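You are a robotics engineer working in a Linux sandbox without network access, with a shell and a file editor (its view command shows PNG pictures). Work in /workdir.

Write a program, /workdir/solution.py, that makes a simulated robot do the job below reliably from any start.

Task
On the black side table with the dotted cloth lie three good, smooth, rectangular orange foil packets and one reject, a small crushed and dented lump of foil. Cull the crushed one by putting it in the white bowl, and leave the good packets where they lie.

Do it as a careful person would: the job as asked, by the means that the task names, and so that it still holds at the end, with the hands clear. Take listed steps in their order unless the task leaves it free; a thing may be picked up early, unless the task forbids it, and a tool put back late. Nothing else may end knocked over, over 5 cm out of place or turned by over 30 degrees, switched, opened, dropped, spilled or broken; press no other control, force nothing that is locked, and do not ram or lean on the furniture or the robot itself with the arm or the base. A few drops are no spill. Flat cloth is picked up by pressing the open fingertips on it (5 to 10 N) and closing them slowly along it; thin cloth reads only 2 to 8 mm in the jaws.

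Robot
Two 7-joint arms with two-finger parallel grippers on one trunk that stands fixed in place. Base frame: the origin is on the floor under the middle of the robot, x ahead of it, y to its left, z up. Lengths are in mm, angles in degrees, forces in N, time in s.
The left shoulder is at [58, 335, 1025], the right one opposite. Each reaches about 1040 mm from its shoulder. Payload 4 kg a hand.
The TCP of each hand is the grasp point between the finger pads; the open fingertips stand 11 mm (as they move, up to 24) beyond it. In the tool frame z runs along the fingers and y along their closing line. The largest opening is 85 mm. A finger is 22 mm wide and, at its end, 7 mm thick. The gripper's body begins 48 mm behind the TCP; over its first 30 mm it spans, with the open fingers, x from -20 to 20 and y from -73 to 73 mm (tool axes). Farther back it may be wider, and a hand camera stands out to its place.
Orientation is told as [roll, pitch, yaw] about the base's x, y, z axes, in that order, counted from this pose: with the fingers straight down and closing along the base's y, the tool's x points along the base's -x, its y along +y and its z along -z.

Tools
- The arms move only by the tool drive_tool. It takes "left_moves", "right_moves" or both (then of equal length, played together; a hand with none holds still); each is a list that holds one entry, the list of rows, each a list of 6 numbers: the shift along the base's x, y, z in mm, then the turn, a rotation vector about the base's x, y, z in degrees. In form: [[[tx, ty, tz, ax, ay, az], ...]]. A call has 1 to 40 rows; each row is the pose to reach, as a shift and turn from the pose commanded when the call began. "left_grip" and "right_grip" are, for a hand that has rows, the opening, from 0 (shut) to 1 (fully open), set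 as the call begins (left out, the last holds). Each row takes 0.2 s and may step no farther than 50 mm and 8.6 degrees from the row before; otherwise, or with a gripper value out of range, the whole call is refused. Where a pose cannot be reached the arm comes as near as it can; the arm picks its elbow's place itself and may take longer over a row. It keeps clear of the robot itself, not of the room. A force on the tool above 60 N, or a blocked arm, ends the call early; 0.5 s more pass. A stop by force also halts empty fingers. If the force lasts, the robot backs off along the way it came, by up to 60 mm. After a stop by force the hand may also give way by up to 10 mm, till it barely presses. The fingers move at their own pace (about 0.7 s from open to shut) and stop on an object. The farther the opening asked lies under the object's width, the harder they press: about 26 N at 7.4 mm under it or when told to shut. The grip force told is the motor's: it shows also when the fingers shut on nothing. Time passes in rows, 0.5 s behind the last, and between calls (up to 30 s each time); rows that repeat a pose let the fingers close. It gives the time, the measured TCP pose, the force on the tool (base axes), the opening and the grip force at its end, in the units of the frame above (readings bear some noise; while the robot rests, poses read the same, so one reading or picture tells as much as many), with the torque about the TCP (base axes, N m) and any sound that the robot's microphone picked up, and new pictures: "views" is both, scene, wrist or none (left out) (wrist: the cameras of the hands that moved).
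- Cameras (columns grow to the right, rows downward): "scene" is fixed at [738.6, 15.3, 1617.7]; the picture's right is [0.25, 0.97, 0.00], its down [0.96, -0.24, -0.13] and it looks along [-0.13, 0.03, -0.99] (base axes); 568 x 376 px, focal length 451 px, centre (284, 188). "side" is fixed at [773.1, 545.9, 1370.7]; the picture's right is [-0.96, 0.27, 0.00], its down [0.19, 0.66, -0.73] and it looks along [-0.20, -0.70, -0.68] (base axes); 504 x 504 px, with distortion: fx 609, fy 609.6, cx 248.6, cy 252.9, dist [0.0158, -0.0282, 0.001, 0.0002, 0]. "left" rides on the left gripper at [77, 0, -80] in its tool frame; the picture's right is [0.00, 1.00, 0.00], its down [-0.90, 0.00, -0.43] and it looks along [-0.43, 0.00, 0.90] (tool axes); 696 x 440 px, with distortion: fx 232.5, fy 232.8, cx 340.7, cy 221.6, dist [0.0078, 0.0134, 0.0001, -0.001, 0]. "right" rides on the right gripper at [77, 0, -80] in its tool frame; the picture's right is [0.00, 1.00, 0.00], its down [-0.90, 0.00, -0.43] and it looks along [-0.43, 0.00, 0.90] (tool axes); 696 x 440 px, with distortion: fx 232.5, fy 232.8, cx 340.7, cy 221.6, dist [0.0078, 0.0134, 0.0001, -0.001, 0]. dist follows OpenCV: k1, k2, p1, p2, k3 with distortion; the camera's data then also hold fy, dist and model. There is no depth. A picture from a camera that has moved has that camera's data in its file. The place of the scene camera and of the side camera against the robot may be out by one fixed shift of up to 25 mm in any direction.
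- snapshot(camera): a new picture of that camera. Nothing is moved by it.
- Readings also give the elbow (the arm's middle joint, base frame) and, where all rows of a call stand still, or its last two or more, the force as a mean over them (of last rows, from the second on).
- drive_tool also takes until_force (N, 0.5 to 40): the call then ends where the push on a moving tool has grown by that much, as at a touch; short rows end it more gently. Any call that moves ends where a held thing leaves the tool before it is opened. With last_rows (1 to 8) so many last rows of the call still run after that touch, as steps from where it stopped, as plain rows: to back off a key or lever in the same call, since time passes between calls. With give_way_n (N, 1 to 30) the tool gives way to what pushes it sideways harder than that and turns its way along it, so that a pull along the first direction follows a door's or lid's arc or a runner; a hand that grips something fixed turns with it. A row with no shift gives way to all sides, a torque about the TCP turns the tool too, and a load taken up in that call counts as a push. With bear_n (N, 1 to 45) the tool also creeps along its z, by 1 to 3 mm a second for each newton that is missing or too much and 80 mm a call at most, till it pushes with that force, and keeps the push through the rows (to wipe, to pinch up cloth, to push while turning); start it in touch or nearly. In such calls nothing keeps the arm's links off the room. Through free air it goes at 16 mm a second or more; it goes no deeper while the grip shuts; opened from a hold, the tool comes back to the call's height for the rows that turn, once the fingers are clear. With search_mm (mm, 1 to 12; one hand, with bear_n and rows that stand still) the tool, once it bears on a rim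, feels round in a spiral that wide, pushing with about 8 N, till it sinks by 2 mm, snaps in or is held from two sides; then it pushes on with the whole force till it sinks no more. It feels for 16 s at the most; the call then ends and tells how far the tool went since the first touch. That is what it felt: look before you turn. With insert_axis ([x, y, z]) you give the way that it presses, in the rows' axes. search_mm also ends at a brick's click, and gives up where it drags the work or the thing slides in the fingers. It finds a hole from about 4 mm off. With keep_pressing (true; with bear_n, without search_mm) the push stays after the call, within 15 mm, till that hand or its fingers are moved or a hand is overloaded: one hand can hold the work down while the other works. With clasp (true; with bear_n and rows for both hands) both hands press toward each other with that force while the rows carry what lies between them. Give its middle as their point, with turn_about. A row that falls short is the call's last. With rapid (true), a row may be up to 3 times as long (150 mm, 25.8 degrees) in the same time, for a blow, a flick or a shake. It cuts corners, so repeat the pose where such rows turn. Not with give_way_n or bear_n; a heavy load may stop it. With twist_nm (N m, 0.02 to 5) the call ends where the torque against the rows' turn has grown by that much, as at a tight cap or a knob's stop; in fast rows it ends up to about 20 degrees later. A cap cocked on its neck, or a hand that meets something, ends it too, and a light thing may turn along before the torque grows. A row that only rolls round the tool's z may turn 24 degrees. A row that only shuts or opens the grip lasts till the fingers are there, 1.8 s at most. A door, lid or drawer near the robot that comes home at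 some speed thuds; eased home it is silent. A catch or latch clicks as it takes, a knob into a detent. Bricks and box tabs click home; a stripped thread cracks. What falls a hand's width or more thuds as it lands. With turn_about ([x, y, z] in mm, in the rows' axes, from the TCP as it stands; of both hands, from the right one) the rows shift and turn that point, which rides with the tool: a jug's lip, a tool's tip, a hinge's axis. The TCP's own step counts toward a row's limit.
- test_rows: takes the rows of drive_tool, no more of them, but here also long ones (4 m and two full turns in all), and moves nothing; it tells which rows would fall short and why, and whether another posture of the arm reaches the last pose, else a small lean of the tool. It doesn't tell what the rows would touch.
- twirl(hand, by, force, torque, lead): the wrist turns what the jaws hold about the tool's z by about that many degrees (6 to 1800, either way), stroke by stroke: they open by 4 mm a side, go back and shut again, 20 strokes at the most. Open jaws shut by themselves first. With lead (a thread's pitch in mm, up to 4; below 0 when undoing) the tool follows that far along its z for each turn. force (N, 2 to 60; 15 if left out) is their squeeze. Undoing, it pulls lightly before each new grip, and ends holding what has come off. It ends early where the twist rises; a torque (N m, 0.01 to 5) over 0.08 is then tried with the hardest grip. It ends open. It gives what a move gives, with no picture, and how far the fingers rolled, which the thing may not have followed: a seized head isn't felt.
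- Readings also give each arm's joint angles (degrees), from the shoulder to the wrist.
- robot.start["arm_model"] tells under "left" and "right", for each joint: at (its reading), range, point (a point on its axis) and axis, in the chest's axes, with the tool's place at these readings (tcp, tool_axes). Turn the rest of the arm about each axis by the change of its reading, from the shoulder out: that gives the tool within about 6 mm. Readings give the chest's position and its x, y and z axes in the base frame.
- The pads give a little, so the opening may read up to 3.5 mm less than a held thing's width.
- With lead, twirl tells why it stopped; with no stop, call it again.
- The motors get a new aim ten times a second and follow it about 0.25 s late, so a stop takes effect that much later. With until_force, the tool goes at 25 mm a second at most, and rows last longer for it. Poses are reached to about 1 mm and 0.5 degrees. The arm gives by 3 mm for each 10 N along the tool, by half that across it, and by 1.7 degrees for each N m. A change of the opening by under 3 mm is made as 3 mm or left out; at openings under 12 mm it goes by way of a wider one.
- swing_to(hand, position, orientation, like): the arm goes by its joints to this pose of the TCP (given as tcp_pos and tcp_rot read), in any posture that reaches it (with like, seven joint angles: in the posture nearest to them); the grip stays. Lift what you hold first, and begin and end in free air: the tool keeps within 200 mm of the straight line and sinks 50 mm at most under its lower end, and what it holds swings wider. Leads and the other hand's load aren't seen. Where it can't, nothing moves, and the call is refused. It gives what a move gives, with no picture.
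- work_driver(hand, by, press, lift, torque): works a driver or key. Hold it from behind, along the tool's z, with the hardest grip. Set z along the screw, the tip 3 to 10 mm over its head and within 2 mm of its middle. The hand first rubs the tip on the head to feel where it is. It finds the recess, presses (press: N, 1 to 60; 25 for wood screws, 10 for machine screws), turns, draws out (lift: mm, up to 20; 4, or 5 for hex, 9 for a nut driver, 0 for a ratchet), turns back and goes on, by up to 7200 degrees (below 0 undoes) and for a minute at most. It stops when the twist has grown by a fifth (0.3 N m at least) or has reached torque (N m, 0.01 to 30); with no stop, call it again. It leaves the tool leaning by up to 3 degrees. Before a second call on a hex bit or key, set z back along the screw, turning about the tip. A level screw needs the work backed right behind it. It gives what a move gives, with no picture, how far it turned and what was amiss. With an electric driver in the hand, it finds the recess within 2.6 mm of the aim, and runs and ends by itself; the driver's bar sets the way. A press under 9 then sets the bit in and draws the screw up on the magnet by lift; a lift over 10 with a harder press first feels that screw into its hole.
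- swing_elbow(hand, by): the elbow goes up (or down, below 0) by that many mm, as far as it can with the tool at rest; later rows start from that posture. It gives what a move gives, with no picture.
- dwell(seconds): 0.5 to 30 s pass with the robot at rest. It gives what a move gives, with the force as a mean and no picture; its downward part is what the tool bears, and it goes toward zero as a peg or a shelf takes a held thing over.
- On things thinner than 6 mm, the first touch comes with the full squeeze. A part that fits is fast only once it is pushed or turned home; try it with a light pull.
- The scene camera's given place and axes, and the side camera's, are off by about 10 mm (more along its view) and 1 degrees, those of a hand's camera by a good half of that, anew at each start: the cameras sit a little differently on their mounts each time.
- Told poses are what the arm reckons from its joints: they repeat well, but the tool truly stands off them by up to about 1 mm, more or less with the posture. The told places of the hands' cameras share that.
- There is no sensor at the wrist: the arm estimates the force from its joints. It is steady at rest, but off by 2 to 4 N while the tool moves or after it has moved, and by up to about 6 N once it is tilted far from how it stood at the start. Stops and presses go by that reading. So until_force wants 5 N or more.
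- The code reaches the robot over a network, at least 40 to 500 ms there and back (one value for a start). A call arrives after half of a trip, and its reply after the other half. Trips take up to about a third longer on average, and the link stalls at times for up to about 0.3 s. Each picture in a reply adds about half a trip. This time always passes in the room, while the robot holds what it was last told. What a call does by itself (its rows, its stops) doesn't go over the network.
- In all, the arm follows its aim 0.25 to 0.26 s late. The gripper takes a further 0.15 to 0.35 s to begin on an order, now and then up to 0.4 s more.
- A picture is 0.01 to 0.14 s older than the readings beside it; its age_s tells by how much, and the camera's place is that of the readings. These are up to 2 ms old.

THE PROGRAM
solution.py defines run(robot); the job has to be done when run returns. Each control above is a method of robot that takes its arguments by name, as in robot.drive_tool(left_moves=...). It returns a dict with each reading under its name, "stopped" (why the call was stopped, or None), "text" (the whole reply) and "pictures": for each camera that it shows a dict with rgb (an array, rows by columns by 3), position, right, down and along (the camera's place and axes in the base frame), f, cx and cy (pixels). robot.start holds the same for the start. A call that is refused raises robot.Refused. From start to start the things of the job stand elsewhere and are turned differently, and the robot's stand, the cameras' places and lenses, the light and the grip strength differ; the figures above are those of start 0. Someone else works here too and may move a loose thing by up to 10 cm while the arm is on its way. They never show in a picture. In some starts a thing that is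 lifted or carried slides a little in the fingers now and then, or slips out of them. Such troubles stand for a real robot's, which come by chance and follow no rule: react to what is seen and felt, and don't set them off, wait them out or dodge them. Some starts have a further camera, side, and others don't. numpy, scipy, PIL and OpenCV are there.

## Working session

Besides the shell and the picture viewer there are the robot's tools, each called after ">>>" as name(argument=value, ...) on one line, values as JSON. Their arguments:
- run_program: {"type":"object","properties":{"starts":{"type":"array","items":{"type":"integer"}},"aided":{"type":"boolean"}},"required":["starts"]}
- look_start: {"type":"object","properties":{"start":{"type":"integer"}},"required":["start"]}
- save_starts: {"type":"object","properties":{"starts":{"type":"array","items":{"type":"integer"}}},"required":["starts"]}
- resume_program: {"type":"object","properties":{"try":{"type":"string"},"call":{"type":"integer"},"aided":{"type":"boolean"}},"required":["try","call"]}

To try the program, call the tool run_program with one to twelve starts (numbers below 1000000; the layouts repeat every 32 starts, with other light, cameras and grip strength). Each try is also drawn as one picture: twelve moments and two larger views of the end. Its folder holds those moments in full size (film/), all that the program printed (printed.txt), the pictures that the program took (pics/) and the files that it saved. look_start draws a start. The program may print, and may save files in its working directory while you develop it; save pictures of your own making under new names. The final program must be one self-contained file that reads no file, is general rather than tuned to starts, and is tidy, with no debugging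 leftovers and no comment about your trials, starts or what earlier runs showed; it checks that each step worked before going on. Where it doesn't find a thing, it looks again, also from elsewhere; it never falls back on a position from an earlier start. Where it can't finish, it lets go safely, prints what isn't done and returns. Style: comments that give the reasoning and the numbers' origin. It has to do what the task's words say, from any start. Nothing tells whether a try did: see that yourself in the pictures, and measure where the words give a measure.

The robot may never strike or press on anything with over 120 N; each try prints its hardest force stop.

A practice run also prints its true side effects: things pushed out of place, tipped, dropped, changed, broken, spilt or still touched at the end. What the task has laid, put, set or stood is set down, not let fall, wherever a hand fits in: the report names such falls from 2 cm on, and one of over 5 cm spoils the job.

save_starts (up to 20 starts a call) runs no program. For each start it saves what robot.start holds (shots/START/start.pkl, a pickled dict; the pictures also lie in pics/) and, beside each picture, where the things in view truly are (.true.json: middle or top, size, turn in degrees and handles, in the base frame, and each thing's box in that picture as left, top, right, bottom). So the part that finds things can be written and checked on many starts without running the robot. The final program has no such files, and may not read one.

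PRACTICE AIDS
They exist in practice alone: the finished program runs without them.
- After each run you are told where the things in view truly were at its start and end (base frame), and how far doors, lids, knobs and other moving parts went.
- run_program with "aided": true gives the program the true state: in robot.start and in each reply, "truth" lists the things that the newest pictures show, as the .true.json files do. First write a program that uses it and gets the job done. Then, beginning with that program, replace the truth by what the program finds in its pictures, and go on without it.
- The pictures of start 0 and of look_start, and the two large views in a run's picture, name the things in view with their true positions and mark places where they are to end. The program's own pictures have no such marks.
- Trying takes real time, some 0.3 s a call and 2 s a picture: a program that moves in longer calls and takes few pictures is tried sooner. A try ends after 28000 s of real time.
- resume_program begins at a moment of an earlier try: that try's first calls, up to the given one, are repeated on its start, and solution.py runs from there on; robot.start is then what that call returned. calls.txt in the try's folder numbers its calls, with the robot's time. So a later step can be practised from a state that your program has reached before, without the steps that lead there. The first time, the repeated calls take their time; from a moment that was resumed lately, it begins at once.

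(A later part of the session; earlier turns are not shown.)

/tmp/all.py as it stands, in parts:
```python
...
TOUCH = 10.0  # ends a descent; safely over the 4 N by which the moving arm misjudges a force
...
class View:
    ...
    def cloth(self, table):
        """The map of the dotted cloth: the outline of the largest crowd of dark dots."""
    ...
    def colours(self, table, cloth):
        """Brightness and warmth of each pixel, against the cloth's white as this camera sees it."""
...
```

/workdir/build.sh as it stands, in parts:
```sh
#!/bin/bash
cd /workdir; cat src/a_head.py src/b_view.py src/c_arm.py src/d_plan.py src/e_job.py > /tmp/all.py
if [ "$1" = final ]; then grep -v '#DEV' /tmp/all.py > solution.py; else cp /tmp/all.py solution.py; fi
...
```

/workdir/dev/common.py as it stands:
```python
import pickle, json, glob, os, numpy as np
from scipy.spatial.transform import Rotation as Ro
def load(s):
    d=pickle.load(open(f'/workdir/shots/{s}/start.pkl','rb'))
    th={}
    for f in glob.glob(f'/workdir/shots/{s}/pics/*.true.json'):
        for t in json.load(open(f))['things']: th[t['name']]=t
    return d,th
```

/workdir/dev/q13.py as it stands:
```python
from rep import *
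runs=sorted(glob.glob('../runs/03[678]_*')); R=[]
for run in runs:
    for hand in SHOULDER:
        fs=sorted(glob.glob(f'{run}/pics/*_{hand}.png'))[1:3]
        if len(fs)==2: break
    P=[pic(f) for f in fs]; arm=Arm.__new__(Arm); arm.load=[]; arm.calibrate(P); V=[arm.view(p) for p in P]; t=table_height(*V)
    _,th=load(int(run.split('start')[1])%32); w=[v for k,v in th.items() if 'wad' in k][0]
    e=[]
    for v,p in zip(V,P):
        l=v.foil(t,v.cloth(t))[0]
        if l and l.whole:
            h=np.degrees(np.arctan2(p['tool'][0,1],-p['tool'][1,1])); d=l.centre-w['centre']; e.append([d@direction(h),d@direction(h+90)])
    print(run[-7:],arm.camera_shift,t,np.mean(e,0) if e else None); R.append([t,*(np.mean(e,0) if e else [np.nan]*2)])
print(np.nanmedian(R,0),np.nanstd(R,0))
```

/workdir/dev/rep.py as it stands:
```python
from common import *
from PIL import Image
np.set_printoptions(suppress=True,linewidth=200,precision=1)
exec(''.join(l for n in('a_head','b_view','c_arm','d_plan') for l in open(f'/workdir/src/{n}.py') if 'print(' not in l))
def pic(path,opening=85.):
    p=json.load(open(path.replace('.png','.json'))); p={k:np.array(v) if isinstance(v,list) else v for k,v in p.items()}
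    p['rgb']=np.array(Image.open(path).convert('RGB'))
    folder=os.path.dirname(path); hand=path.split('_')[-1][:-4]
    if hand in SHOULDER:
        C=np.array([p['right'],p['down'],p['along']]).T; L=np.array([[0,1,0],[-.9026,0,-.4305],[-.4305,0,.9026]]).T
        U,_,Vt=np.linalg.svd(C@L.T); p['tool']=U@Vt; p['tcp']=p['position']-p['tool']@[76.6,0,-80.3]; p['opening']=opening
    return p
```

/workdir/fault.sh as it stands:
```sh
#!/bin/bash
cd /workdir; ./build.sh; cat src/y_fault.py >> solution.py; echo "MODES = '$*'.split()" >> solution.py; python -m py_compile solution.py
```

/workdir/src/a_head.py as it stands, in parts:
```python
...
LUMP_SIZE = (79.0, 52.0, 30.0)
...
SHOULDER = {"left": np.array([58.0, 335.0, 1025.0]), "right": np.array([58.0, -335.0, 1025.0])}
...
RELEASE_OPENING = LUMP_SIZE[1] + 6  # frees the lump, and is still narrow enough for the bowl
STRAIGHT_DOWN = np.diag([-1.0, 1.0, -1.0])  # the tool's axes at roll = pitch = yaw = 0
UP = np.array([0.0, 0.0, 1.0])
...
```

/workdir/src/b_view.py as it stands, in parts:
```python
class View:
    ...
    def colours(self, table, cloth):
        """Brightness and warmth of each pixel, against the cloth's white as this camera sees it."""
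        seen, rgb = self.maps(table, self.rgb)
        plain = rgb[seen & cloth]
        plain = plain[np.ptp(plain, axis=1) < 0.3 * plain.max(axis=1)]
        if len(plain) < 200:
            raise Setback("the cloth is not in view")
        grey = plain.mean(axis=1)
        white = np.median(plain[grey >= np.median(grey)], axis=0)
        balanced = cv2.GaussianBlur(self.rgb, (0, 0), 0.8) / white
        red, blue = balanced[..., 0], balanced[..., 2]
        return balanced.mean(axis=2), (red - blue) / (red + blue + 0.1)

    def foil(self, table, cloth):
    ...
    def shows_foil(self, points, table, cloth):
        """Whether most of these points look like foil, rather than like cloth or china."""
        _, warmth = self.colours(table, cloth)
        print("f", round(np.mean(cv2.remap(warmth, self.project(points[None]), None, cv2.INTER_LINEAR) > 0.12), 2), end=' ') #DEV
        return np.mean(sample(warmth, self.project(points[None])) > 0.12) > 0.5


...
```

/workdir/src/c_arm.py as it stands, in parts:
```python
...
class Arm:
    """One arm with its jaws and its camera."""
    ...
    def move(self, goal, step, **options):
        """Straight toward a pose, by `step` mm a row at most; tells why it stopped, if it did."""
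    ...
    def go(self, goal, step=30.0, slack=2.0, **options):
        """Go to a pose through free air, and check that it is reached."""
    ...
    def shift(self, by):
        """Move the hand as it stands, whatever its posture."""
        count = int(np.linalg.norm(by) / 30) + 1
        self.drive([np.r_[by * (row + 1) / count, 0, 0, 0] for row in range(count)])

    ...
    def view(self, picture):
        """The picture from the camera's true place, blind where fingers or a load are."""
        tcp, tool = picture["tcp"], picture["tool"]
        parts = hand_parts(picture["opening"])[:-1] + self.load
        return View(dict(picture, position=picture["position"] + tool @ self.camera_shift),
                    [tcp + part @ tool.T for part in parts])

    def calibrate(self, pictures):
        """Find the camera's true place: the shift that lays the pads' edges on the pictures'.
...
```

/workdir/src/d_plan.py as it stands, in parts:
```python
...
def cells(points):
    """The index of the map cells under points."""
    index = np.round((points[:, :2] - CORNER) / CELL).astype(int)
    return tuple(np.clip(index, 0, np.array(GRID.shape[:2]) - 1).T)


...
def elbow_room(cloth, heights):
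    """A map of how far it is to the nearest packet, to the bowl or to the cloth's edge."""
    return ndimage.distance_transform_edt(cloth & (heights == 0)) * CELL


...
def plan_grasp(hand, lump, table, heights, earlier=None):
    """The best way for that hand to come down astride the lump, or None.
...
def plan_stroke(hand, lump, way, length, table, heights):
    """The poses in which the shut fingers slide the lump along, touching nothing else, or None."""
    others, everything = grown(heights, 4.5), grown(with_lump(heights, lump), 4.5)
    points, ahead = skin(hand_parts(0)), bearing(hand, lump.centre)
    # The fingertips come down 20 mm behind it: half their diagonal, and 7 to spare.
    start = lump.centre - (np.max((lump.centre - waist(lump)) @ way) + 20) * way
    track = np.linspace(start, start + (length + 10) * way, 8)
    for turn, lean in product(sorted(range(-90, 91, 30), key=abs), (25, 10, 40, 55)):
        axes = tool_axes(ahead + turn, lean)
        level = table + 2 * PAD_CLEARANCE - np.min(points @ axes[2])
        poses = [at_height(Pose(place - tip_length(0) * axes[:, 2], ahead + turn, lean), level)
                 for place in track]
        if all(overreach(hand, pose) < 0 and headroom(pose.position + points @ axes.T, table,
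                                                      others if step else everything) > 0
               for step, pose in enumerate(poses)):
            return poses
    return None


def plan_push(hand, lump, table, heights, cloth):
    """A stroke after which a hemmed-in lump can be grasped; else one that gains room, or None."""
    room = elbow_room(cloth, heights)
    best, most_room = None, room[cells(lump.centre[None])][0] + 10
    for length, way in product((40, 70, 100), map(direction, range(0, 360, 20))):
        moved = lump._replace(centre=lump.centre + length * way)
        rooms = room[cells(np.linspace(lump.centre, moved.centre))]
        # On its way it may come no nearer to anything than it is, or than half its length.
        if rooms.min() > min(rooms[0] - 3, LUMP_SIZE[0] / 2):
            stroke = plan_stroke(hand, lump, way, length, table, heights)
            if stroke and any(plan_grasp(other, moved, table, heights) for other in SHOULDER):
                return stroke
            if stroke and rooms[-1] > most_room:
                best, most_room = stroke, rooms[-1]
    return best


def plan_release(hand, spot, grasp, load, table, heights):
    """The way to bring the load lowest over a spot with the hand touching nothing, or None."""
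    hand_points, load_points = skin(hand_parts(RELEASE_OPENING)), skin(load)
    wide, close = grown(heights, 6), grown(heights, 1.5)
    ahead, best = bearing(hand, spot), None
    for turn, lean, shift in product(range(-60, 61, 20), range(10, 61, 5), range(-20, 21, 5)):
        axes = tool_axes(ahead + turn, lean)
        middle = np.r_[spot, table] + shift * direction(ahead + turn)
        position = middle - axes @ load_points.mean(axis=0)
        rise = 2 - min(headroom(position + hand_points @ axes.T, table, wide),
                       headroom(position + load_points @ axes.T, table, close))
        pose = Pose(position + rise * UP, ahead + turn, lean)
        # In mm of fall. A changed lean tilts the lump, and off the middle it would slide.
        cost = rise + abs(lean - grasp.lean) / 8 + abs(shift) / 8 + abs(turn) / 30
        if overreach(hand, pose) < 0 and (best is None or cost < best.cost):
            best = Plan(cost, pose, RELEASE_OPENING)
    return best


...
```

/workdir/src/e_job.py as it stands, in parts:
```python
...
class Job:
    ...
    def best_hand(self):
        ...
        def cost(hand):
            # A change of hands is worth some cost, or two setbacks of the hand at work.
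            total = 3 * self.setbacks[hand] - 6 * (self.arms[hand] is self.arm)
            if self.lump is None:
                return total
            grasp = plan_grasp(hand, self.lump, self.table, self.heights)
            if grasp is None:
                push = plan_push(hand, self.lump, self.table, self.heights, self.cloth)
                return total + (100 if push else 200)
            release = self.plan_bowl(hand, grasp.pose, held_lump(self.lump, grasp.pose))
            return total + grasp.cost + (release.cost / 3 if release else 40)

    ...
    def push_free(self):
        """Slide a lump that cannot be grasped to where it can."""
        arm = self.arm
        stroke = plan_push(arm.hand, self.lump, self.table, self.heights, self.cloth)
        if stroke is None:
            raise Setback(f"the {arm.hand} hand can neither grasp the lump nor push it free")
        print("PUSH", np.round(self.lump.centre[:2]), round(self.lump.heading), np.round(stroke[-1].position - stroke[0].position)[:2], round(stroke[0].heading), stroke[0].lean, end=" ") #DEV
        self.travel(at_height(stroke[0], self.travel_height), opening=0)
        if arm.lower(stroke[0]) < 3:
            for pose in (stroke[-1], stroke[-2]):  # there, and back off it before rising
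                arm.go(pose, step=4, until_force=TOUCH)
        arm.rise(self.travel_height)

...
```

>>> run_program(starts=[2050,2051,2056,2059,2061,2062,2069,2075,2077,2079], aided=true)

```text
start 2050: the program ran to its end; ended at 209 s after 117 calls; force stops 0; side effects: none; picture: runs/045_start2050/film.png
truly, at the start (base frame, mm): crumpled foil wad middle [849.0, 114.0, 717.0], turned 122.0 degrees; rag bowl middle [842.0, -66.0, 736.0], turned 106.0 degrees
truly, at the end (base frame, mm): crumpled foil wad middle [848.0, -69.0, 725.0], turned 156.0 degrees; rag bowl middle [842.0, -66.0, 736.0], turned 106.0 degrees; gold foil packet middle [1094.0, 50.0, 713.0], turned -90.0 degrees; gold foil packet middle [894.0, 280.0, 713.0], turned 0.0 degrees
drop: left 702.0 g(l30 o75 s0) g(l30 o70 s0) m [-1 -1] -2 m [-4  3] -3 52.5/0.1 51.6/0.8 51.3/1.2 f 0.88 [drop 106 from bowl] rel(c38 l35) f 0.0 Setback: the lump has slipped from the jaws
left 703.0 LUMP MOVED [ 32. -36.] g(l35 o75 s0) g(l35 o65 s0) m [ 0 -1] 1 m [2 2] -9 g(l35 o75 s0) m [-1 -1] 2 m [3 2] -5 51.9/0.0 51.6/0.9 f 0.66 rel(c38 l30) f 0.64 rel(c41 l35) f 0.62 sq 0.8 The crushed lump lies in the bowl.

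start 2051: the program ran to its end; ended at 291 s after 163 calls; force stops 0; side effects: none; picture: runs/045_start2051/film.png
truly, at the start (base frame, mm): crumpled foil wad middle [860.0, 113.0, 717.0], turned -16.0 degrees; rag bowl middle [940.0, -48.0, 736.0], turned 113.0 degrees
truly, at the end (base frame, mm): crumpled foil wad middle [940.0, -47.0, 725.0], turned -27.0 degrees; rag bowl middle [940.0, -48.0, 736.0], turned 113.0 degrees; gold foil packet middle [1019.0, 230.0, 713.0], turned 0.0 degrees
drop: left 701.0 g(l25 o75 s0) g(l25 o75 s0) m [0 1] -1 m [2 1] -2 52.3/0.0 51.5/0.4 51.5/0.2 51.1/1.1 f 0.86 [drop 109 from bowl] rel(c62 l50) f 0.0 Setback: the lump has slipped from the jaws
left 703.0 LUMP MOVED [ 41. -64.] PUSH [904.  47.] 176 [38. 32.] -19 40 left 703.0 LUMP MOVED [20. 21.] g(l45 o80 s-25) g(l45 o85 s-25) m [-1  1] 26 m [0 1] 11 g(l45 o75 s-10) m [-1  0] 9 m [0 1] -2 52.3/0.0 51.5/0.1 51.5/0.2 51.5/0.2 51.5/0.1 51.5/0.1 51.1/1.1 f 0.91 rel(c55 l50) f 0.91 rel(c55 l50) f 0.9 sq 1.1 The crushed lump lies in the bowl.

start 2056: the program ran to its end; ended at 308 s after 179 calls; force stops 0; side effects: none; picture: runs/045_start2056/film.png
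truly, at the start (base frame, mm): crumpled foil wad middle [919.0, 185.0, 717.0], turned -32.0 degrees; rag bowl middle [898.0, -4.0, 736.0], turned -14.0 degrees
truly, at the end (base frame, mm): crumpled foil wad middle [903.0, -5.0, 725.0], turned -22.0 degrees; rag bowl middle [898.0, -4.0, 736.0], turned -14.0 degrees; gold foil packet middle [927.0, 280.0, 713.0], turned 0.0 degrees; gold foil packet middle [1127.0, 50.0, 713.0], turned -90.0 degrees; gold foil packet middle [1127.0, 250.0, 713.0], turned -70.0 degrees
drop: left 706.0 g(l35 o65 s0) g(l35 o65 s0) m [0 0] 1 m [1 1] -3 52.5/0.1 51.4/0.5 51.4/0.2 51.1/0.9 f 0.88 [drop 86 from bowl] rel(c43 l40) f 0.0 Setback: the lump has slipped from the jaws
left 707.0 LUMP MOVED [ 32. -39.] g(l50 o75 s0) g(l50 o70 s0) m [1 0] 0 m [1 3] -1 52.2/0.1 51.1/0.6 51.1/0.5 51.1/0.5 51.4/0.3 51.4/0.3 51.4/0.1 51.4/0.0 51.4/0.1 51.4/0.1 51.4/0.1 51.4/0.0 51.4/0.1 51.4/0.1 51.1/1.2 f 0.87 rel(c44 l40) f 0.88 rel(c44 l40) f 0.88 sq 0.9 The crushed lump lies in the bowl.

start 2059: the program ran to its end; ended at 459 s after 197 calls; force stops 0; side effects: none; picture: runs/045_start2059/film.png
truly, at the start (base frame, mm): crumpled foil wad middle [796.0, 261.0, 717.0], turned 75.0 degrees; rag bowl middle [815.0, -25.0, 736.0], turned 109.0 degrees
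truly, at the end (base frame, mm): crumpled foil wad middle [819.0, -28.0, 725.0], turned -22.0 degrees; rag bowl middle [815.0, -25.0, 736.0], turned 109.0 degrees; gold foil packet middle [950.0, 166.0, 713.0], turned -90.0 degrees
drop: left 702.0 g(l25 o75 s-5) g(l25 o75 s-5) m [1 0] 7 m [4 1] -2 52.4/0.1 51.7/0.3 51.7/0.4 51.7/0.2 51.2/1.2 f 0.77 [drop 88 from bowl] rel(c36 l25) f 0.0 Setback: the lump has slipped from the jaws
left 701.0 LUMP MOVED [  17. -154.] g(l25 o75 s0) g(l25 o75 s0) m [4 2] -15 m [5 6] -20 g(l25 o75 s0) m [3 2] -17 m [6 4] -22 g(l25 o75 s0) m [4 3] -16 m [5 6] -18 g(l25 o70 s0) m [3 2] -13 m [5 6] -20 g(l25 o75 s0) m [3 1] -15 m [6 5] -21 g(l25 o75 s0) m [3 2] -14 m [5 5] -21 g(l25 o70 s0) m [3 2] -16 m [4 5] -19 g(l25 o70 s0) m [3 2] -13 m [6 5] -21 g(l25 o70 s0) m [0 0] 2 m [5 5] -18 g(l30 o70 s0) m [1 1] -1 m [4 3] -4 52.0/0.1 51.2/0.9 f 0.84 rel(c37 l25) f 0.73 sq 1.3 The crushed lump lies in the bowl.

start 2061: the program ran to its end; ended at 353 s after 171 calls; force stops 0; side effects: none; picture: runs/045_start2061/film.png
truly, at the start (base frame, mm): crumpled foil wad middle [827.0, 211.0, 717.0], turned -40.0 degrees; rag bowl middle [828.0, -122.0, 736.0], turned 7.0 degrees
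truly, at the end (base frame, mm): crumpled foil wad middle [836.0, -126.0, 729.0], turned -32.0 degrees; rag bowl middle [828.0, -122.0, 736.0], turned 7.0 degrees; gold foil packet middle [1052.0, 100.0, 713.0], turned -90.0 degrees
drop: left 702.0 g(l25 o70 s0) g(l25 o75 s0) m [0 0] 0 m [3 0] -3 52.5/0.0 51.6/0.4 51.6/0.5 51.3/1.3 f 0.84 [drop 112 from bowl] rel(c44 l35) f 0.0 Setback: the lump has slipped from the jaws
left 702.0 LUMP MOVED [  14. -208.] PUSH [846.  -1.] 174 [50.  0.] -23 25 again [-0.  0. -2.] [ 0.1 -0.  -0.1] again [-1.  0. -2.] [ 0.   0.1 -0.1] again [-1.  0. -2.] [-0.1  0.3 -0.1] Setback: the left hand does not get to its pose
left 703.0 LUMP MOVED [35. -1.] g(l50 o80 s-35) g(l40 o80 s-30) g(l45 o85 s-35) m [ 0 -1] 34 m [7 5] 23 g(l40 o70 s-15) g(l40 o80 s-25) g(l40 o75 s-25) m [1 0] 25 m [4 2] 9 g(l40 o65 s-5) m [0 0] 4 m [2 2] -3 52.5/0.0 51.6/0.4 51.6/0.2 51.6/0.3 51.3/1.3 f 0.88 rel(c42 l35) f 0.93 sq 1.4 The crushed lump lies in the bowl.

start 2062: the program ran to its end; ended at 283 s after 136 calls; force stops 0; side effects: none; picture: runs/045_start2062/film.png
truly, at the start (base frame, mm): crumpled foil wad middle [798.0, 50.0, 717.0], turned -175.0 degrees; rag bowl middle [701.0, -172.0, 736.0], turned 159.0 degrees; gold foil packet middle [750.0, 188.0, 713.0], turned 0.0 degrees
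truly, at the end (base frame, mm): crumpled foil wad middle [701.0, -173.0, 725.0], turned -170.0 degrees; rag bowl middle [701.0, -172.0, 736.0], turned 159.0 degrees; gold foil packet middle [950.0, -42.0, 713.0], turned -90.0 degrees; gold foil packet middle [750.0, 188.0, 713.0], turned 0.0 degrees
drop: right 704.0 g(l25 o75 s0) g(l25 o70 s0) m [-1 -1] -1 m [-2  3] -2 52.1/0.0 51.5/0.8 51.5/0.5 51.1/1.6 f 0.9 [drop 112 from bowl] rel(c33 l20) f 0.0 LUMP MOVED [ -46. -118.] Setback: the lump has slipped from the jaws
right 704.0 PUSH [750. -60.] -180 [50.  0.] -38 25 right 704.0 LUMP MOVED [33.  2.] g(l10 o75 s10) g(l10 o75 s10) m [ 1 -1] -10 m [-1  5] -2 52.4/0.1 51.5/0.5 51.5/0.3 51.1/1.4 f 0.84 rel(c32 l10) f 0.94 sq 1.2 The crushed lump lies in the bowl.

start 2069: the program ran to its end; ended at 336 s after 155 calls; force stops 0; side effects: none; picture: runs/045_start2069/film.png
truly, at the start (base frame, mm): crumpled foil wad middle [736.0, 347.0, 717.0], turned 86.0 degrees; rag bowl middle [889.0, -4.0, 736.0], turned 151.0 degrees
truly, at the end (base frame, mm): crumpled foil wad middle [899.0, -8.0, 728.0], turned -23.0 degrees; rag bowl middle [889.0, -4.0, 736.0], turned 151.0 degrees; gold foil packet middle [1000.0, 209.0, 713.0], turned -90.0 degrees
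drop: left 705.0 g(l25 o75 s0) g(l25 o75 s0) m [0 1] 0 m [1 1] -1 52.4/0.1 51.7/0.3 51.7/0.2 51.1/1.1 f 0.91 [drop 100 from bowl] rel(c45 l35) f 0.0 Setback: the lump has slipped from the jaws
left 703.0 LUMP MOVED [ 127. -209.] g(l25 o75 s0) g(l25 o75 s0) m [2 1] -10 m [4 5] -13 g(l25 o75 s0) m [2 1] -10 m [3 5] -12 g(l25 o75 s0) m [3 3] -11 m [4 5] -15 g(l25 o75 s0) m [3 1] -13 m [3 4] -7 52.1/0.1 51.1/0.6 51.7/0.5 51.7/0.2 51.1/1.1 f 0.67 rel(c46 l40) f 0.64 rel(c43 l35) f 0.63 sq 0.9 The crushed lump lies in the bowl.

start 2075: the program ran to its end; ended at 298 s after 155 calls; force stops 0; side effects: none; picture: runs/045_start2075/film.png
truly, at the start (base frame, mm): crumpled foil wad middle [757.0, 44.0, 717.0], turned 81.0 degrees; rag bowl middle [931.0, -102.0, 736.0], turned 167.0 degrees
truly, at the end (base frame, mm): crumpled foil wad middle [930.0, -101.0, 725.0], turned 14.0 degrees; rag bowl middle [931.0, -102.0, 736.0], turned 167.0 degrees; gold foil packet middle [1074.0, 50.0, 713.0], turned -90.0 degrees
drop: right 702.0 g(l25 o70 s0) g(l25 o70 s0) m [ 0 -1] 0 m [1 2] -1 52.3/0.1 51.6/0.4 51.6/0.2 51.6/0.3 51.1/1.2 f 0.82 [drop 101 from bowl] rel(c46 l35) f 0.0 Setback: the lump has slipped from the jaws
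right 702.0 LUMP MOVED [ 92. -70.] PUSH [848. -25.] -145 [ 9. 49.] 21 55 right 703.0 LUMP MOVED [11. 31.] g(l30 o75 s-25) BOWL MOVED [  4. -15.] g(l35 o80 s-15) g(l35 o75 s-10) m [ 0 -1] 11 m [2 1] -2 52.1/0.1 51.1/0.6 51.6/0.4 51.6/0.5 51.6/0.2 51.1/0.9 f 0.93 BOWL MOVED [-14.   9.] rel(c40 l35) f 0.96 sq 1.2 The crushed lump lies in the bowl.

start 2077: the program ran to its end; ended at 206 s after 110 calls; force stops 0; side effects: none; picture: runs/045_start2077/film.png
truly, at the start (base frame, mm): crumpled foil wad middle [829.0, 182.0, 717.0], turned 161.0 degrees; rag bowl middle [865.0, -92.0, 736.0], turned 13.0 degrees
truly, at the end (base frame, mm): crumpled foil wad middle [876.0, -105.0, 730.0], turned 157.0 degrees; rag bowl middle [865.0, -92.0, 736.0], turned 13.0 degrees; gold foil packet middle [1008.0, 100.0, 713.0], turned -90.0 degrees; gold foil packet middle [808.0, 330.0, 714.0], turned 0.0 degrees
drop: left 704.0 g(l25 o75 s0) g(l25 o75 s0) m [-1  0] 0 m [-3  3] -3 52.4/0.1 51.6/0.3 51.2/1.1 f 0.88 [drop 95 from bowl] rel(c44 l40) f 0.0 Setback: the lump has slipped from the jaws
left 702.0 LUMP MOVED [  59. -128.] g(l30 o75 s0) g(l30 o75 s0) m [5 0] -6 m [5 2] 5 52.0/0.1 51.6/0.7 51.6/1.4 f 0.59 rel(c47 l40) f 0.49 Setback: the lump has slipped from the jaws
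left 703.0 The crushed lump lies in the bowl.

start 2079: the program ran to its end; ended at 374 s after 176 calls; force stops 0; side effects: none; picture: runs/045_start2079/film.png
truly, at the start (base frame, mm): crumpled foil wad middle [788.0, 85.0, 717.0], turned -158.0 degrees; rag bowl middle [864.0, -99.0, 736.0], turned -71.0 degrees; gold foil packet middle [800.0, 328.0, 713.0], turned 0.0 degrees
truly, at the end (base frame, mm): crumpled foil wad middle [876.0, -105.0, 731.0], turned 154.0 degrees; rag bowl middle [864.0, -99.0, 736.0], turned -71.0 degrees; gold foil packet middle [1000.0, 98.0, 713.0], turned -90.0 degrees; gold foil packet middle [800.0, 328.0, 713.0], turned 0.0 degrees
drop: right 703.0 g(l25 o75 s0) g(l25 o75 s0) m [0 0] 0 m [-3  3] -2 52.5/0.1 51.4/0.5 51.1/1.1 f 0.91 [drop 111 from bowl] rel(c32 l25) f 0.0 Setback: the lump has slipped from the jaws
right 703.0 LUMP MOVED [ 41. -81.] PUSH [825.   7.] -160 [38. 32.] -6 25 right 703.0 LUMP MOVED [30. 20.] PUSH [856.  26.] -159 [38. 32.] -6 40 right 704.0 LUMP MOVED [26. 17.] Setback: the other hand is better placed
left 704.0 PUSH [883.  43.] -159 [38. 32.] -19 40 left 704.0 LUMP MOVED [26. 18.] g(l35 o75 s-20) g(l35 o75 s-20) m [0 0] 18 m [3 5] 5 52.5/0.9 sq 52.5/0.1 51.4/0.7 51.1/1.0 f 0.92 rel(c44 l40) f 0.89 rel(c44 l40) f 0.88 sq 1.1 The crushed lump lies in the bowl.
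```

```bash
cd /workdir; python - <<'E'
import glob
from PIL import Image
out=Image.new('RGB',(1392,660))
for r,(run,idx) in enumerate([('045_start2077',[-9,-8,-6,-5]),('045_start2059',[13,14,15,16]),('045_start2069',[13,14,-4,-3])]):
    fs=sorted(glob.glob(f'runs/{run}/pics/*_left.png'))
    for c,i in enumerate(idx):
        out.paste(Image.open(fs[i]).crop((174,120,522,340)),(348*c,220*r))
out.save('dev/a.png')
E
```

```text
(no output)
```

View /workdir/dev/a.png

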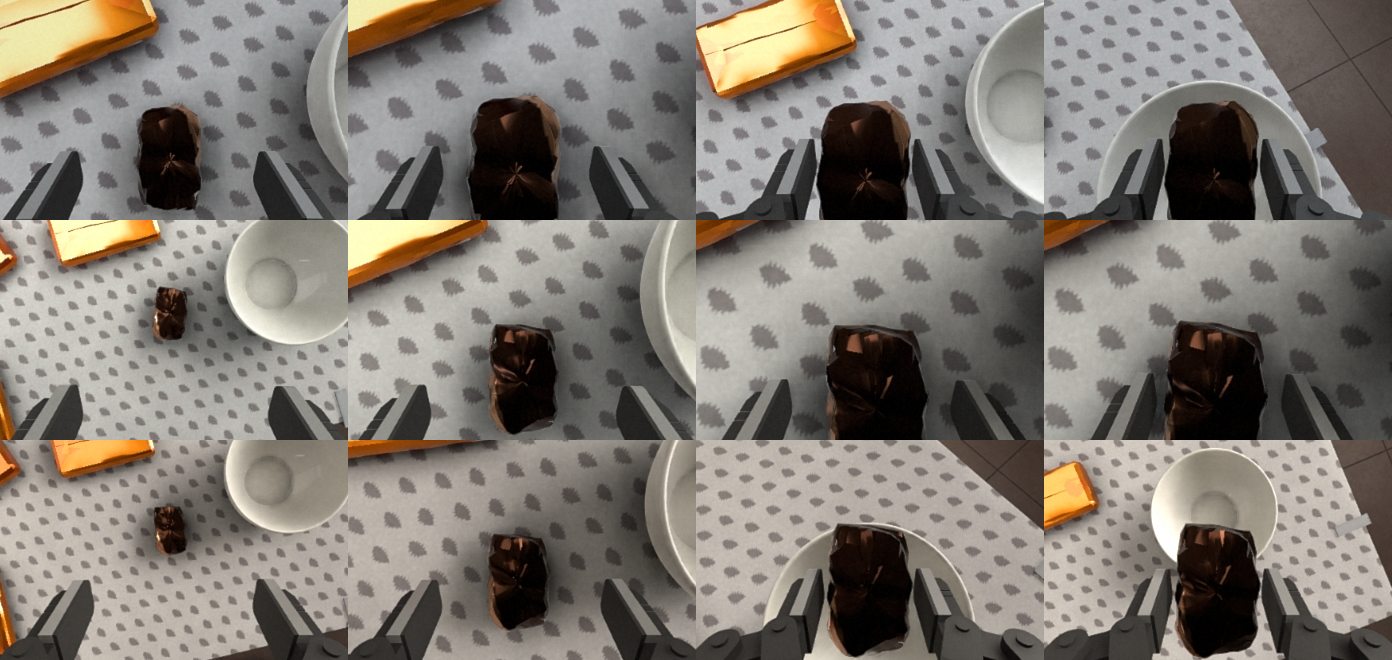

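```bash
cd /workdir/dev; cat > q15.py <<'E'
from rep import *
out=[]
for run,i,op in [('045_start2077',-6,51),('045_start2059',15,75),('045_start2059',16,60),('045_start2069',14,85)]:
    fs=sorted(glob.glob(f'../runs/{run}/pics/*_left.png')); arm=Arm.__new__(Arm); arm.load=[]; arm.calibrate([pic(f) for f in fs[1:3]])
    cl=arm.view(pic(fs[1])).cloth(702); v=arm.view(pic(fs[i],op)); b,w=v.colours(702,cl)
    im=np.zeros(b.shape+(3,),np.uint8); im[:]=np.clip(b*200,0,255)[...,None]
    im[(w>0.12)]=(0,140,255); im[(w<=0.12)&(b<0.15)]=(255,0,0); im[(w<=0.12)&(b<0.08)]=(0,0,255); im[~v.clear]//=2
    out.append(im)
cv2.imwrite('a.png',np.vstack([np.hstack(out[:2]),np.hstack(out[2:])]))
E
python q15.py
```

```text
(no output)
```

View /workdir/dev/a.png

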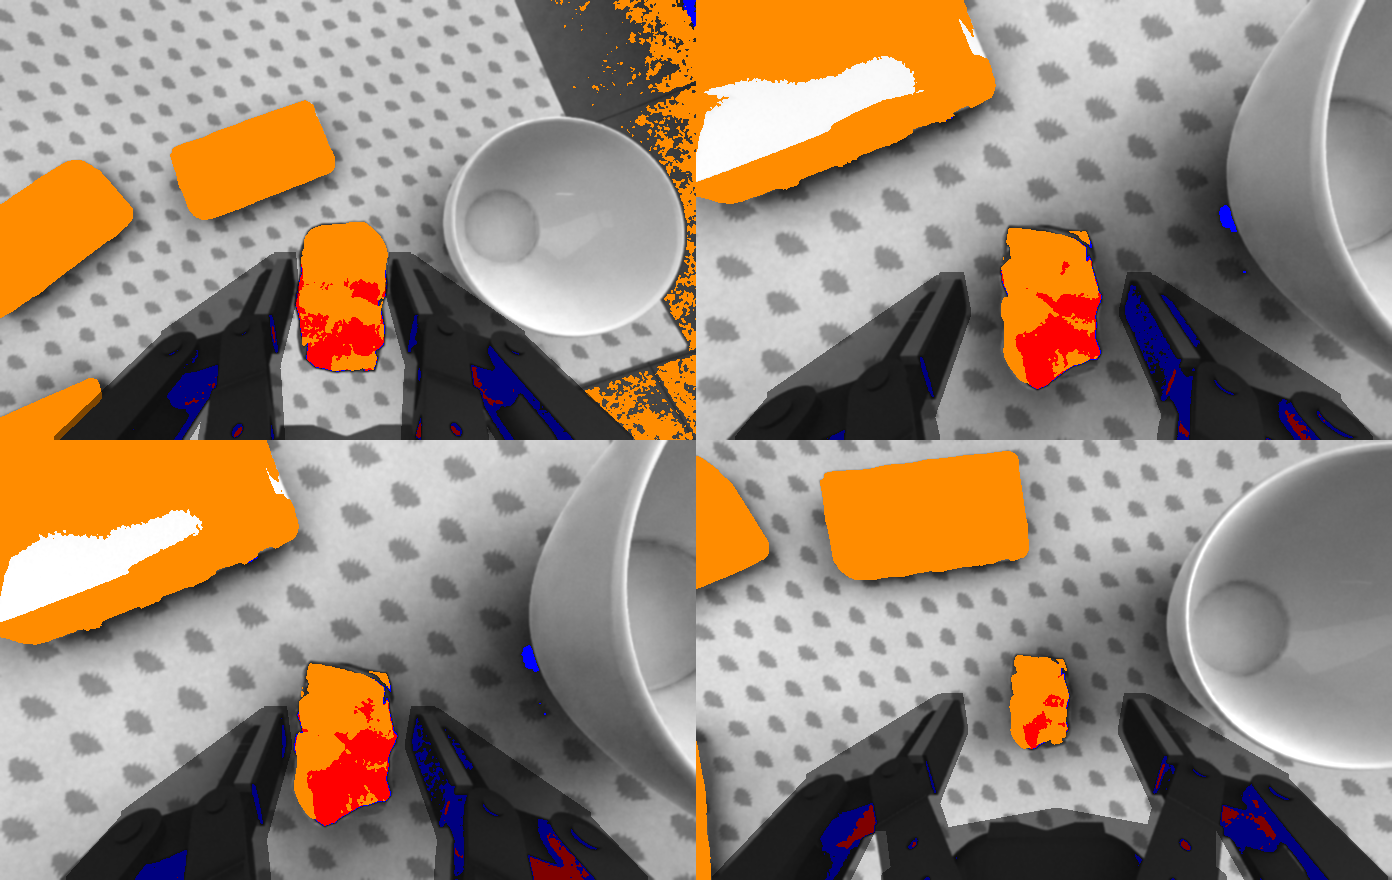

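```bash
cd /workdir; python - <<'E'
def sub(f,*pairs):
    s=open(f).read()
    for a,b in pairs:
        assert s.count(a)==1,(f,a)
        s=s.replace(a,b)
    open(f,'w').write(s)
sub('src/b_view.py',
('''        red, blue = balanced[..., 0], balanced[..., 2]
        return balanced.mean(axis=2), (red - blue) / (red + blue + 0.1)
''','''        brightness, red, blue = balanced.mean(axis=2), balanced[..., 0], balanced[..., 2]
        # The lump's underside is too black to show its brown; no shadow on the cloth is so dark.
        return brightness, np.where(brightness < 0.1, 0.3, (red - blue) / (red + blue + 0.1))
'''),
('''        """Whether most of these points look like foil, rather than like cloth or china."""''','''        """Whether a good third of these points look like foil, rather than like cloth or china."""'''),
('> 0.12) > 0.5','> 0.12) > 0.35'))
sub('src/d_plan.py',('start + (length + 10) * way','start + (length + 17) * way'),
('''    # The fingertips come down 20 mm behind it: half their diagonal, and 7 to spare.
''','''    # The fingertips come down 20 mm behind it: half their diagonal, and 7 to spare. Most of
    # that is made up for at the end, since it also turns a little as it is pushed.
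'''))
sub('src/e_job.py',('''            for pose in (stroke[-1], stroke[-2]):  # there, and back off it before rising
                arm.go(pose, step=4, until_force=TOUCH)
''','''            arm.move(stroke[-1], step=4, until_force=TOUCH)
            arm.shift(stroke[0].position - stroke[1].position)  # off it, before rising
'''))
E
./fault.sh drop; cd dev; python q13.py | tail -1; python q14.py | tail -1
```

```text
1008 solution.py
[702.5   0.3   0.6] [1.  1.5 1.3]
 150 20 14 1.9448962211608887
```

>>> run_program(starts=[2059,2069,2077,2079,2061,2063,2066,2071,2076,2084], aided=true)

```text
start 2059: the program ran to its end; ended at 356 s after 150 calls; force stops 0; side effects: none; picture: runs/046_start2059/film.png
truly, at the start (base frame, mm): crumpled foil wad middle [796.0, 261.0, 717.0], turned 75.0 degrees; rag bowl middle [815.0, -25.0, 736.0], turned 109.0 degrees
truly, at the end (base frame, mm): crumpled foil wad middle [844.0, 92.0, 717.0], turned 15.0 degrees; rag bowl middle [815.0, -25.0, 736.0], turned 109.0 degrees; gold foil packet middle [950.0, 166.0, 713.0], turned -90.0 degrees; gold foil packet middle [750.0, 396.0, 713.0], turned 0.0 degrees; gold foil packet middle [950.0, 366.0, 713.0], turned -70.0 degrees
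drop: left 702.0 g(l25 o70 s-5) g(l25 o75 s-5) m [0 0] 5 m [1 0] -1 52.4/0.1 51.7/0.4 51.7/0.2 51.7/0.4 51.2/1.4 f 0.75 [drop 111 from bowl] rel(c34 l25) f 0.0 Setback: the lump has slipped from the jaws
left 702.0 LUMP MOVED [  13. -184.] PUSH [812.  80.] -166 [54. 19.] -19 40 left 702.0 LUMP MOVED [33. 10.] Setback: the left hand can neither grasp the lump nor push it free
left 702.0 Setback: the left hand can neither grasp the lump nor push it free
right 704.0 Setback: the right hand can neither grasp the lump nor push it free
right 703.0 Setback: the right hand can neither grasp the lump nor push it free
right 703.0 Setback: the right hand can neither grasp the lump nor push it free
right 703.0 Setback: the right hand can neither grasp the lump nor push it free
right 703.0 Setback: the right hand can neither grasp the lump nor push it free
left 701.0 Setback: the left hand can neither grasp the lump nor push it free
Not done: the crushed lump was not seen to lie in the bowl.

start 2069: the program ran to its end; ended at 265 s after 128 calls; force stops 0; side effects: none; picture: runs/046_start2069/film.png
truly, at the start (base frame, mm): crumpled foil wad middle [736.0, 347.0, 717.0], turned 86.0 degrees; rag bowl middle [889.0, -4.0, 736.0], turned 151.0 degrees
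truly, at the end (base frame, mm): crumpled foil wad middle [895.0, -5.0, 725.0], turned -23.0 degrees; rag bowl middle [889.0, -5.0, 736.0], turned 151.0 degrees; gold foil packet middle [1000.0, 209.0, 713.0], turned -90.0 degrees
drop: left 705.0 g(l25 o75 s0) g(l25 o70 s0) m [0 1] 0 m [1 1] -1 52.4/0.1 51.7/0.3 51.7/0.1 51.1/1.1 f 0.92 [drop 98 from bowl] rel(c46 l35) f 0.0 Setback: the lump has slipped from the jaws
left 704.0 LUMP MOVED [ 128. -223.] g(l35 o75 s-20) g(l30 o70 s-10) g(l30 o70 s-10) m [0 1] 9 m [2 4] -2 52.1/0.1 51.7/0.6 51.7/0.3 51.7/0.4 51.1/0.9 f 0.94 rel(c45 l35) f 0.93 sq 1.0 The crushed lump lies in the bowl.

start 2077: the program ran to its end; ended at 211 s after 115 calls; force stops 0; side effects: none; picture: runs/046_start2077/film.png
truly, at the start (base frame, mm): crumpled foil wad middle [829.0, 182.0, 717.0], turned 161.0 degrees; rag bowl middle [865.0, -92.0, 736.0], turned 13.0 degrees
truly, at the end (base frame, mm): crumpled foil wad middle [871.0, -98.0, 729.0], turned 151.0 degrees; rag bowl middle [865.0, -92.0, 736.0], turned 13.0 degrees; gold foil packet middle [1008.0, 100.0, 713.0], turned -90.0 degrees; gold foil packet middle [808.0, 330.0, 714.0], turned 0.0 degrees
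drop: left 703.0 g(l25 o75 s0) g(l25 o75 s0) m [-1  0] 1 m [-3  3] -3 52.4/0.0 51.6/0.3 51.2/1.3 f 0.88 [drop 95 from bowl] rel(c44 l40) f 0.0 Setback: the lump has slipped from the jaws
left 702.0 LUMP MOVED [ 71. -65.] g(l30 o75 s0) g(l30 o75 s0) m [-1 -1] 0 m [-3  3] -3 52.0/0.1 51.6/0.4 51.6/0.3 51.2/1.1 f 0.88 rel(c43 l40) f 0.87 sq 0.9 The crushed lump lies in the bowl.

start 2079: the program ran to its end; ended at 285 s after 141 calls; force stops 0; side effects: none; picture: runs/046_start2079/film.png
truly, at the start (base frame, mm): crumpled foil wad middle [788.0, 85.0, 717.0], turned -158.0 degrees; rag bowl middle [864.0, -99.0, 736.0], turned -71.0 degrees; gold foil packet middle [800.0, 328.0, 713.0], turned 0.0 degrees
truly, at the end (base frame, mm): crumpled foil wad middle [866.0, -99.0, 725.0], turned -123.0 degrees; rag bowl middle [864.0, -99.0, 736.0], turned -71.0 degrees; gold foil packet middle [1000.0, 98.0, 713.0], turned -90.0 degrees; gold foil packet middle [800.0, 328.0, 713.0], turned 0.0 degrees
drop: right 703.0 g(l25 o75 s0) g(l25 o75 s0) m [0 0] 0 m [-3  4] -2 52.5/0.1 51.4/0.5 51.4/0.3 51.1/0.8 f 0.96 [drop 109 from bowl] rel(c33 l25) f 0.0 Setback: the lump has slipped from the jaws
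right 702.0 LUMP MOVED [ 42. -81.] PUSH [825.   8.] -152 [67. 56.] -6 40 right 704.0 LUMP MOVED [53. 42.] g(l50 o80 s-35) g(l50 o80 s-35) m [0 0] 34 m [-1  2] 18 g(l50 o70 s-10) m [0 0] 10 m [0 5] -1 52.5/0.0 51.4/0.4 51.1/1.3 f 0.86 rel(c41 l30) f 0.96 sq 1.4 The crushed lump lies in the bowl.

start 2061: the program ran to its end; ended at 252 s after 134 calls; force stops 0; side effects: none; picture: runs/046_start2061/film.png
truly, at the start (base frame, mm): crumpled foil wad middle [827.0, 211.0, 717.0], turned -40.0 degrees; rag bowl middle [828.0, -122.0, 736.0], turned 7.0 degrees
truly, at the end (base frame, mm): crumpled foil wad middle [828.0, -121.0, 725.0], turned -32.0 degrees; rag bowl middle [828.0, -122.0, 736.0], turned 7.0 degrees; gold foil packet middle [1052.0, 100.0, 713.0], turned -90.0 degrees
drop: left 703.0 g(l25 o75 s0) g(l25 o70 s0) m [0 0] -2 m [3 1] -4 52.5/0.1 51.6/0.2 51.6/0.3 51.3/1.5 f 0.84 [drop 104 from bowl] rel(c43 l35) f 0.0 LUMP MOVED [  85. -145.] Setback: the lump has slipped from the jaws
left 701.0 g(l45 o70 s0) g(l45 o70 s0) m [ 2 -1] 0 m [3 1] -2 51.9/0.0 51.3/0.8 51.3/0.5 51.6/0.4 51.6/0.2 51.6/0.4 51.3/1.3 f 0.94 rel(c43 l35) f 0.96 sq 1.5 The crushed lump lies in the bowl.

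start 2063: the program ran to its end; ended at 248 s after 121 calls; force stops 0; side effects: none; picture: runs/046_start2063/film.png
truly, at the start (base frame, mm): crumpled foil wad middle [837.0, 322.0, 717.0], turned 12.0 degrees; rag bowl middle [827.0, 10.0, 736.0], turned -70.0 degrees
truly, at the end (base frame, mm): crumpled foil wad middle [834.0, 6.0, 727.0], turned -23.0 degrees; rag bowl middle [827.0, 10.0, 736.0], turned -70.0 degrees; gold foil packet middle [1000.0, 222.0, 713.0], turned -90.0 degrees
drop: left 703.0 g(l25 o75 s0) g(l25 o75 s0) m [-1  0] 1 m [3 1] -1 52.4/0.1 51.6/0.1 51.2/0.8 f 0.98 [drop 101 from bowl] rel(c36 l25) f 0.0 Setback: the lump has slipped from the jaws
left 703.0 LUMP MOVED [   9. -154.] g(l25 o75 s0) g(l25 o75 s0) m [0 0] -1 m [1 4] 0 52.0/0.1 51.6/0.5 51.6/0.4 51.6/0.5 51.2/0.8 f 0.93 rel(c35 l25) f 0.94 sq 1.0 The crushed lump lies in the bowl.

start 2066: the program ran to its end; ended at 202 s after 108 calls; force stops 0; side effects: none; picture: runs/046_start2066/film.png
truly, at the start (base frame, mm): crumpled foil wad middle [838.0, 185.0, 717.0], turned 105.0 degrees; rag bowl middle [842.0, -175.0, 736.0], turned 155.0 degrees
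truly, at the end (base frame, mm): crumpled foil wad middle [849.0, -179.0, 725.0], turned 148.0 degrees; rag bowl middle [842.0, -175.0, 736.0], turned 155.0 degrees; gold foil packet middle [1004.0, 50.0, 713.0], turned -90.0 degrees
drop: left 705.0 g(l35 o75 s5) g(l40 o75 s5) m [0 0] -6 m [-1  3] -4 52.4/0.0 51.6/0.4 51.2/1.4 f 0.93 [drop 108 from bowl] rel(c48 l45) f 0.0 Setback: the lump has slipped from the jaws
left 704.0 LUMP MOVED [  40. -222.] g(l35 o75 s0) g(l35 o75 s0) m [-1  0] 0 m [-4  2] -2 52.0/0.0 51.6/1.1 f 1.0 rel(c50 l45) f 0.99 rel(c50 l45) f 0.99 sq 0.8 The crushed lump lies in the bowl.

start 2071: the program ran to its end; ended at 225 s after 105 calls; force stops 0; side effects: none; picture: runs/046_start2071/film.png
truly, at the start (base frame, mm): crumpled foil wad middle [898.0, 160.0, 717.0], turned 178.0 degrees; rag bowl middle [850.0, -117.0, 736.0], turned -144.0 degrees
truly, at the end (base frame, mm): crumpled foil wad middle [857.0, -120.0, 725.0], turned 149.0 degrees; rag bowl middle [850.0, -117.0, 736.0], turned -144.0 degrees; gold foil packet middle [1130.0, 50.0, 713.0], turned -90.0 degrees; gold foil packet middle [930.0, 280.0, 713.0], turned 0.0 degrees
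drop: left 704.0 g(l25 o70 s0) g(l25 o70 s0) m [-1  0] 0 m [-4  4] -2 52.5/0.1 51.7/0.4 51.2/1.5 f 0.92 [drop 85 from bowl] rel(c44 l40) f 0.0 Setback: the lump has slipped from the jaws
left 702.0 LUMP MOVED [  21. -143.] g(l45 o75 s0) g(l40 o70 s0) m [0 0] 0 m [-4  1] 0 52.1/0.1 51.7/1.0 f 0.98 rel(c43 l40) f 0.99 sq 0.6 The crushed lump lies in the bowl.

start 2076: the program ran to its end; ended at 286 s after 141 calls; force stops 0; side effects: none; picture: runs/046_start2076/film.png
truly, at the start (base frame, mm): crumpled foil wad middle [792.0, 235.0, 717.0], turned 67.0 degrees; rag bowl middle [729.0, -51.0, 736.0], turned -136.0 degrees
truly, at the end (base frame, mm): crumpled foil wad middle [726.0, -49.0, 725.0], turned -26.0 degrees; rag bowl middle [729.0, -51.0, 736.0], turned -136.0 degrees; gold foil packet middle [950.0, 145.0, 713.0], turned -90.0 degrees
drop: left 701.0 g(l25 o70 s0) g(l25 o70 s0) m [ 1 -1] 0 m [2 1] -2 52.4/0.0 51.5/0.5 51.5/0.2 51.5/0.1 51.2/1.1 f 0.91 [drop 92 from bowl] rel(c33 l15) f 0.0 Setback: the lump has slipped from the jaws
left 701.0 LUMP MOVED [ -51. -147.] g(l30 o75 s-5) g(l35 o75 s0) m [0 0] 0 m [2 3] -1 52.1/0.1 51.2/0.7 51.2/0.6 51.5/0.4 51.5/0.3 51.5/0.3 51.2/1.3 f 0.99 rel(c35 l20) f 0.97 sq 1.5 The crushed lump lies in the bowl.

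start 2084: the program ran to its end; ended at 201 s after 116 calls; force stops 0; side effects: none; picture: runs/046_start2084/film.png
truly, at the start (base frame, mm): crumpled foil wad middle [854.0, 103.0, 717.0], turned 0.0 degrees; rag bowl middle [865.0, -147.0, 736.0], turned 179.0 degrees
truly, at the end (base frame, mm): crumpled foil wad middle [864.0, -146.0, 725.0], turned 32.0 degrees; rag bowl middle [865.0, -147.0, 736.0], turned 179.0 degrees; gold foil packet middle [1084.0, 50.0, 713.0], turned -90.0 degrees
drop: right 702.0 g(l50 o70 s0) g(l45 o70 s0) m [0 0] -2 m [2 1] -2 52.5/0.0 51.5/0.3 51.5/0.2 51.5/0.2 51.2/1.2 f 0.91 [drop 86 from bowl] rel(c38 l25) f 0.0 LUMP MOVED [-23. -46.] Setback: the lump has slipped from the jaws
right 703.0 g(l30 o75 s0) g(l30 o75 s0) m [1 1] -1 m [3 1] -3 51.8/0.0 51.2/0.9 f 0.95 rel(c37 l25) f 0.96 sq 1.0 The crushed lump lies in the bowl.
```

```bash
cd /workdir; python - <<'E'
s=open('src/d_plan.py').read()
a=s.index('def plan_push'); b=s.index('def plan_release')
s=s[:a]+'''def plan_push(hand, lump, table, heights, cloth):
    """The stroke that leaves a hemmed-in lump easiest to grasp, or at least freer; else None."""
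    room = elbow_room(cloth, heights)
    room_now = room[cells(lump.centre[None])][0]
    best, least = None, NO_GRASP - room_now - 10
    for length, way in product((40, 70, 100), map(direction, range(0, 360, 15))):
        moved = lump._replace(centre=lump.centre + length * way)
        rooms = room[cells(np.linspace(lump.centre, moved.centre))]
        # On its way it may come no nearer to anything than it is, or than half its length.
        if rooms.min() < min(room_now - 3, LUMP_SIZE[0] / 2):
            continue
        stroke = plan_stroke(hand, lump, way, length, table, heights)
        if stroke:
            grasps = filter(None, [plan_grasp(other, moved, table, heights) for other in SHOULDER])
            cost = min([grasp.cost for grasp in grasps], default=NO_GRASP - rooms[-1]) + length / 40
            if cost < least:
                best, least = stroke, cost
    return best


'''+s[b:]
open('src/d_plan.py','w').write(s)
s=open('src/a_head.py').read()
s=s.replace('STRAIGHT_DOWN =','NO_GRASP = 200.0  # a cost far above that of the worst grasp\nSTRAIGHT_DOWN =')
open('src/a_head.py','w').write(s)
s=open('src/e_job.py').read()
s=s.replace('return total + (100 if push else 200)','return total + NO_GRASP * (1 if push else 2)')
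open('src/e_job.py','w').write(s)
E
./fault.sh drop; cd dev; python q14.py
```

```text
1012 solution.py
14 d112lr ok | 21 d124lr ok | 1 d95l- ok | 15 d133lr ok | 23 d144lr ok | 16 d82-- | 19 d145lr ok | 22 d95-- | 23 d156lr ok | 25 d98l- ok | 8 d112l- ok | 22 d110l- d159-- | 6 d96lr ok | 8 d138l- d223-- | 27 d105lr ok | 10 d114lr ok | 26 d137lr ok | 3 d97lr ok | 23 d113-- | 29 d119lr ok | 
 150 20 15 3.735809564590454
```

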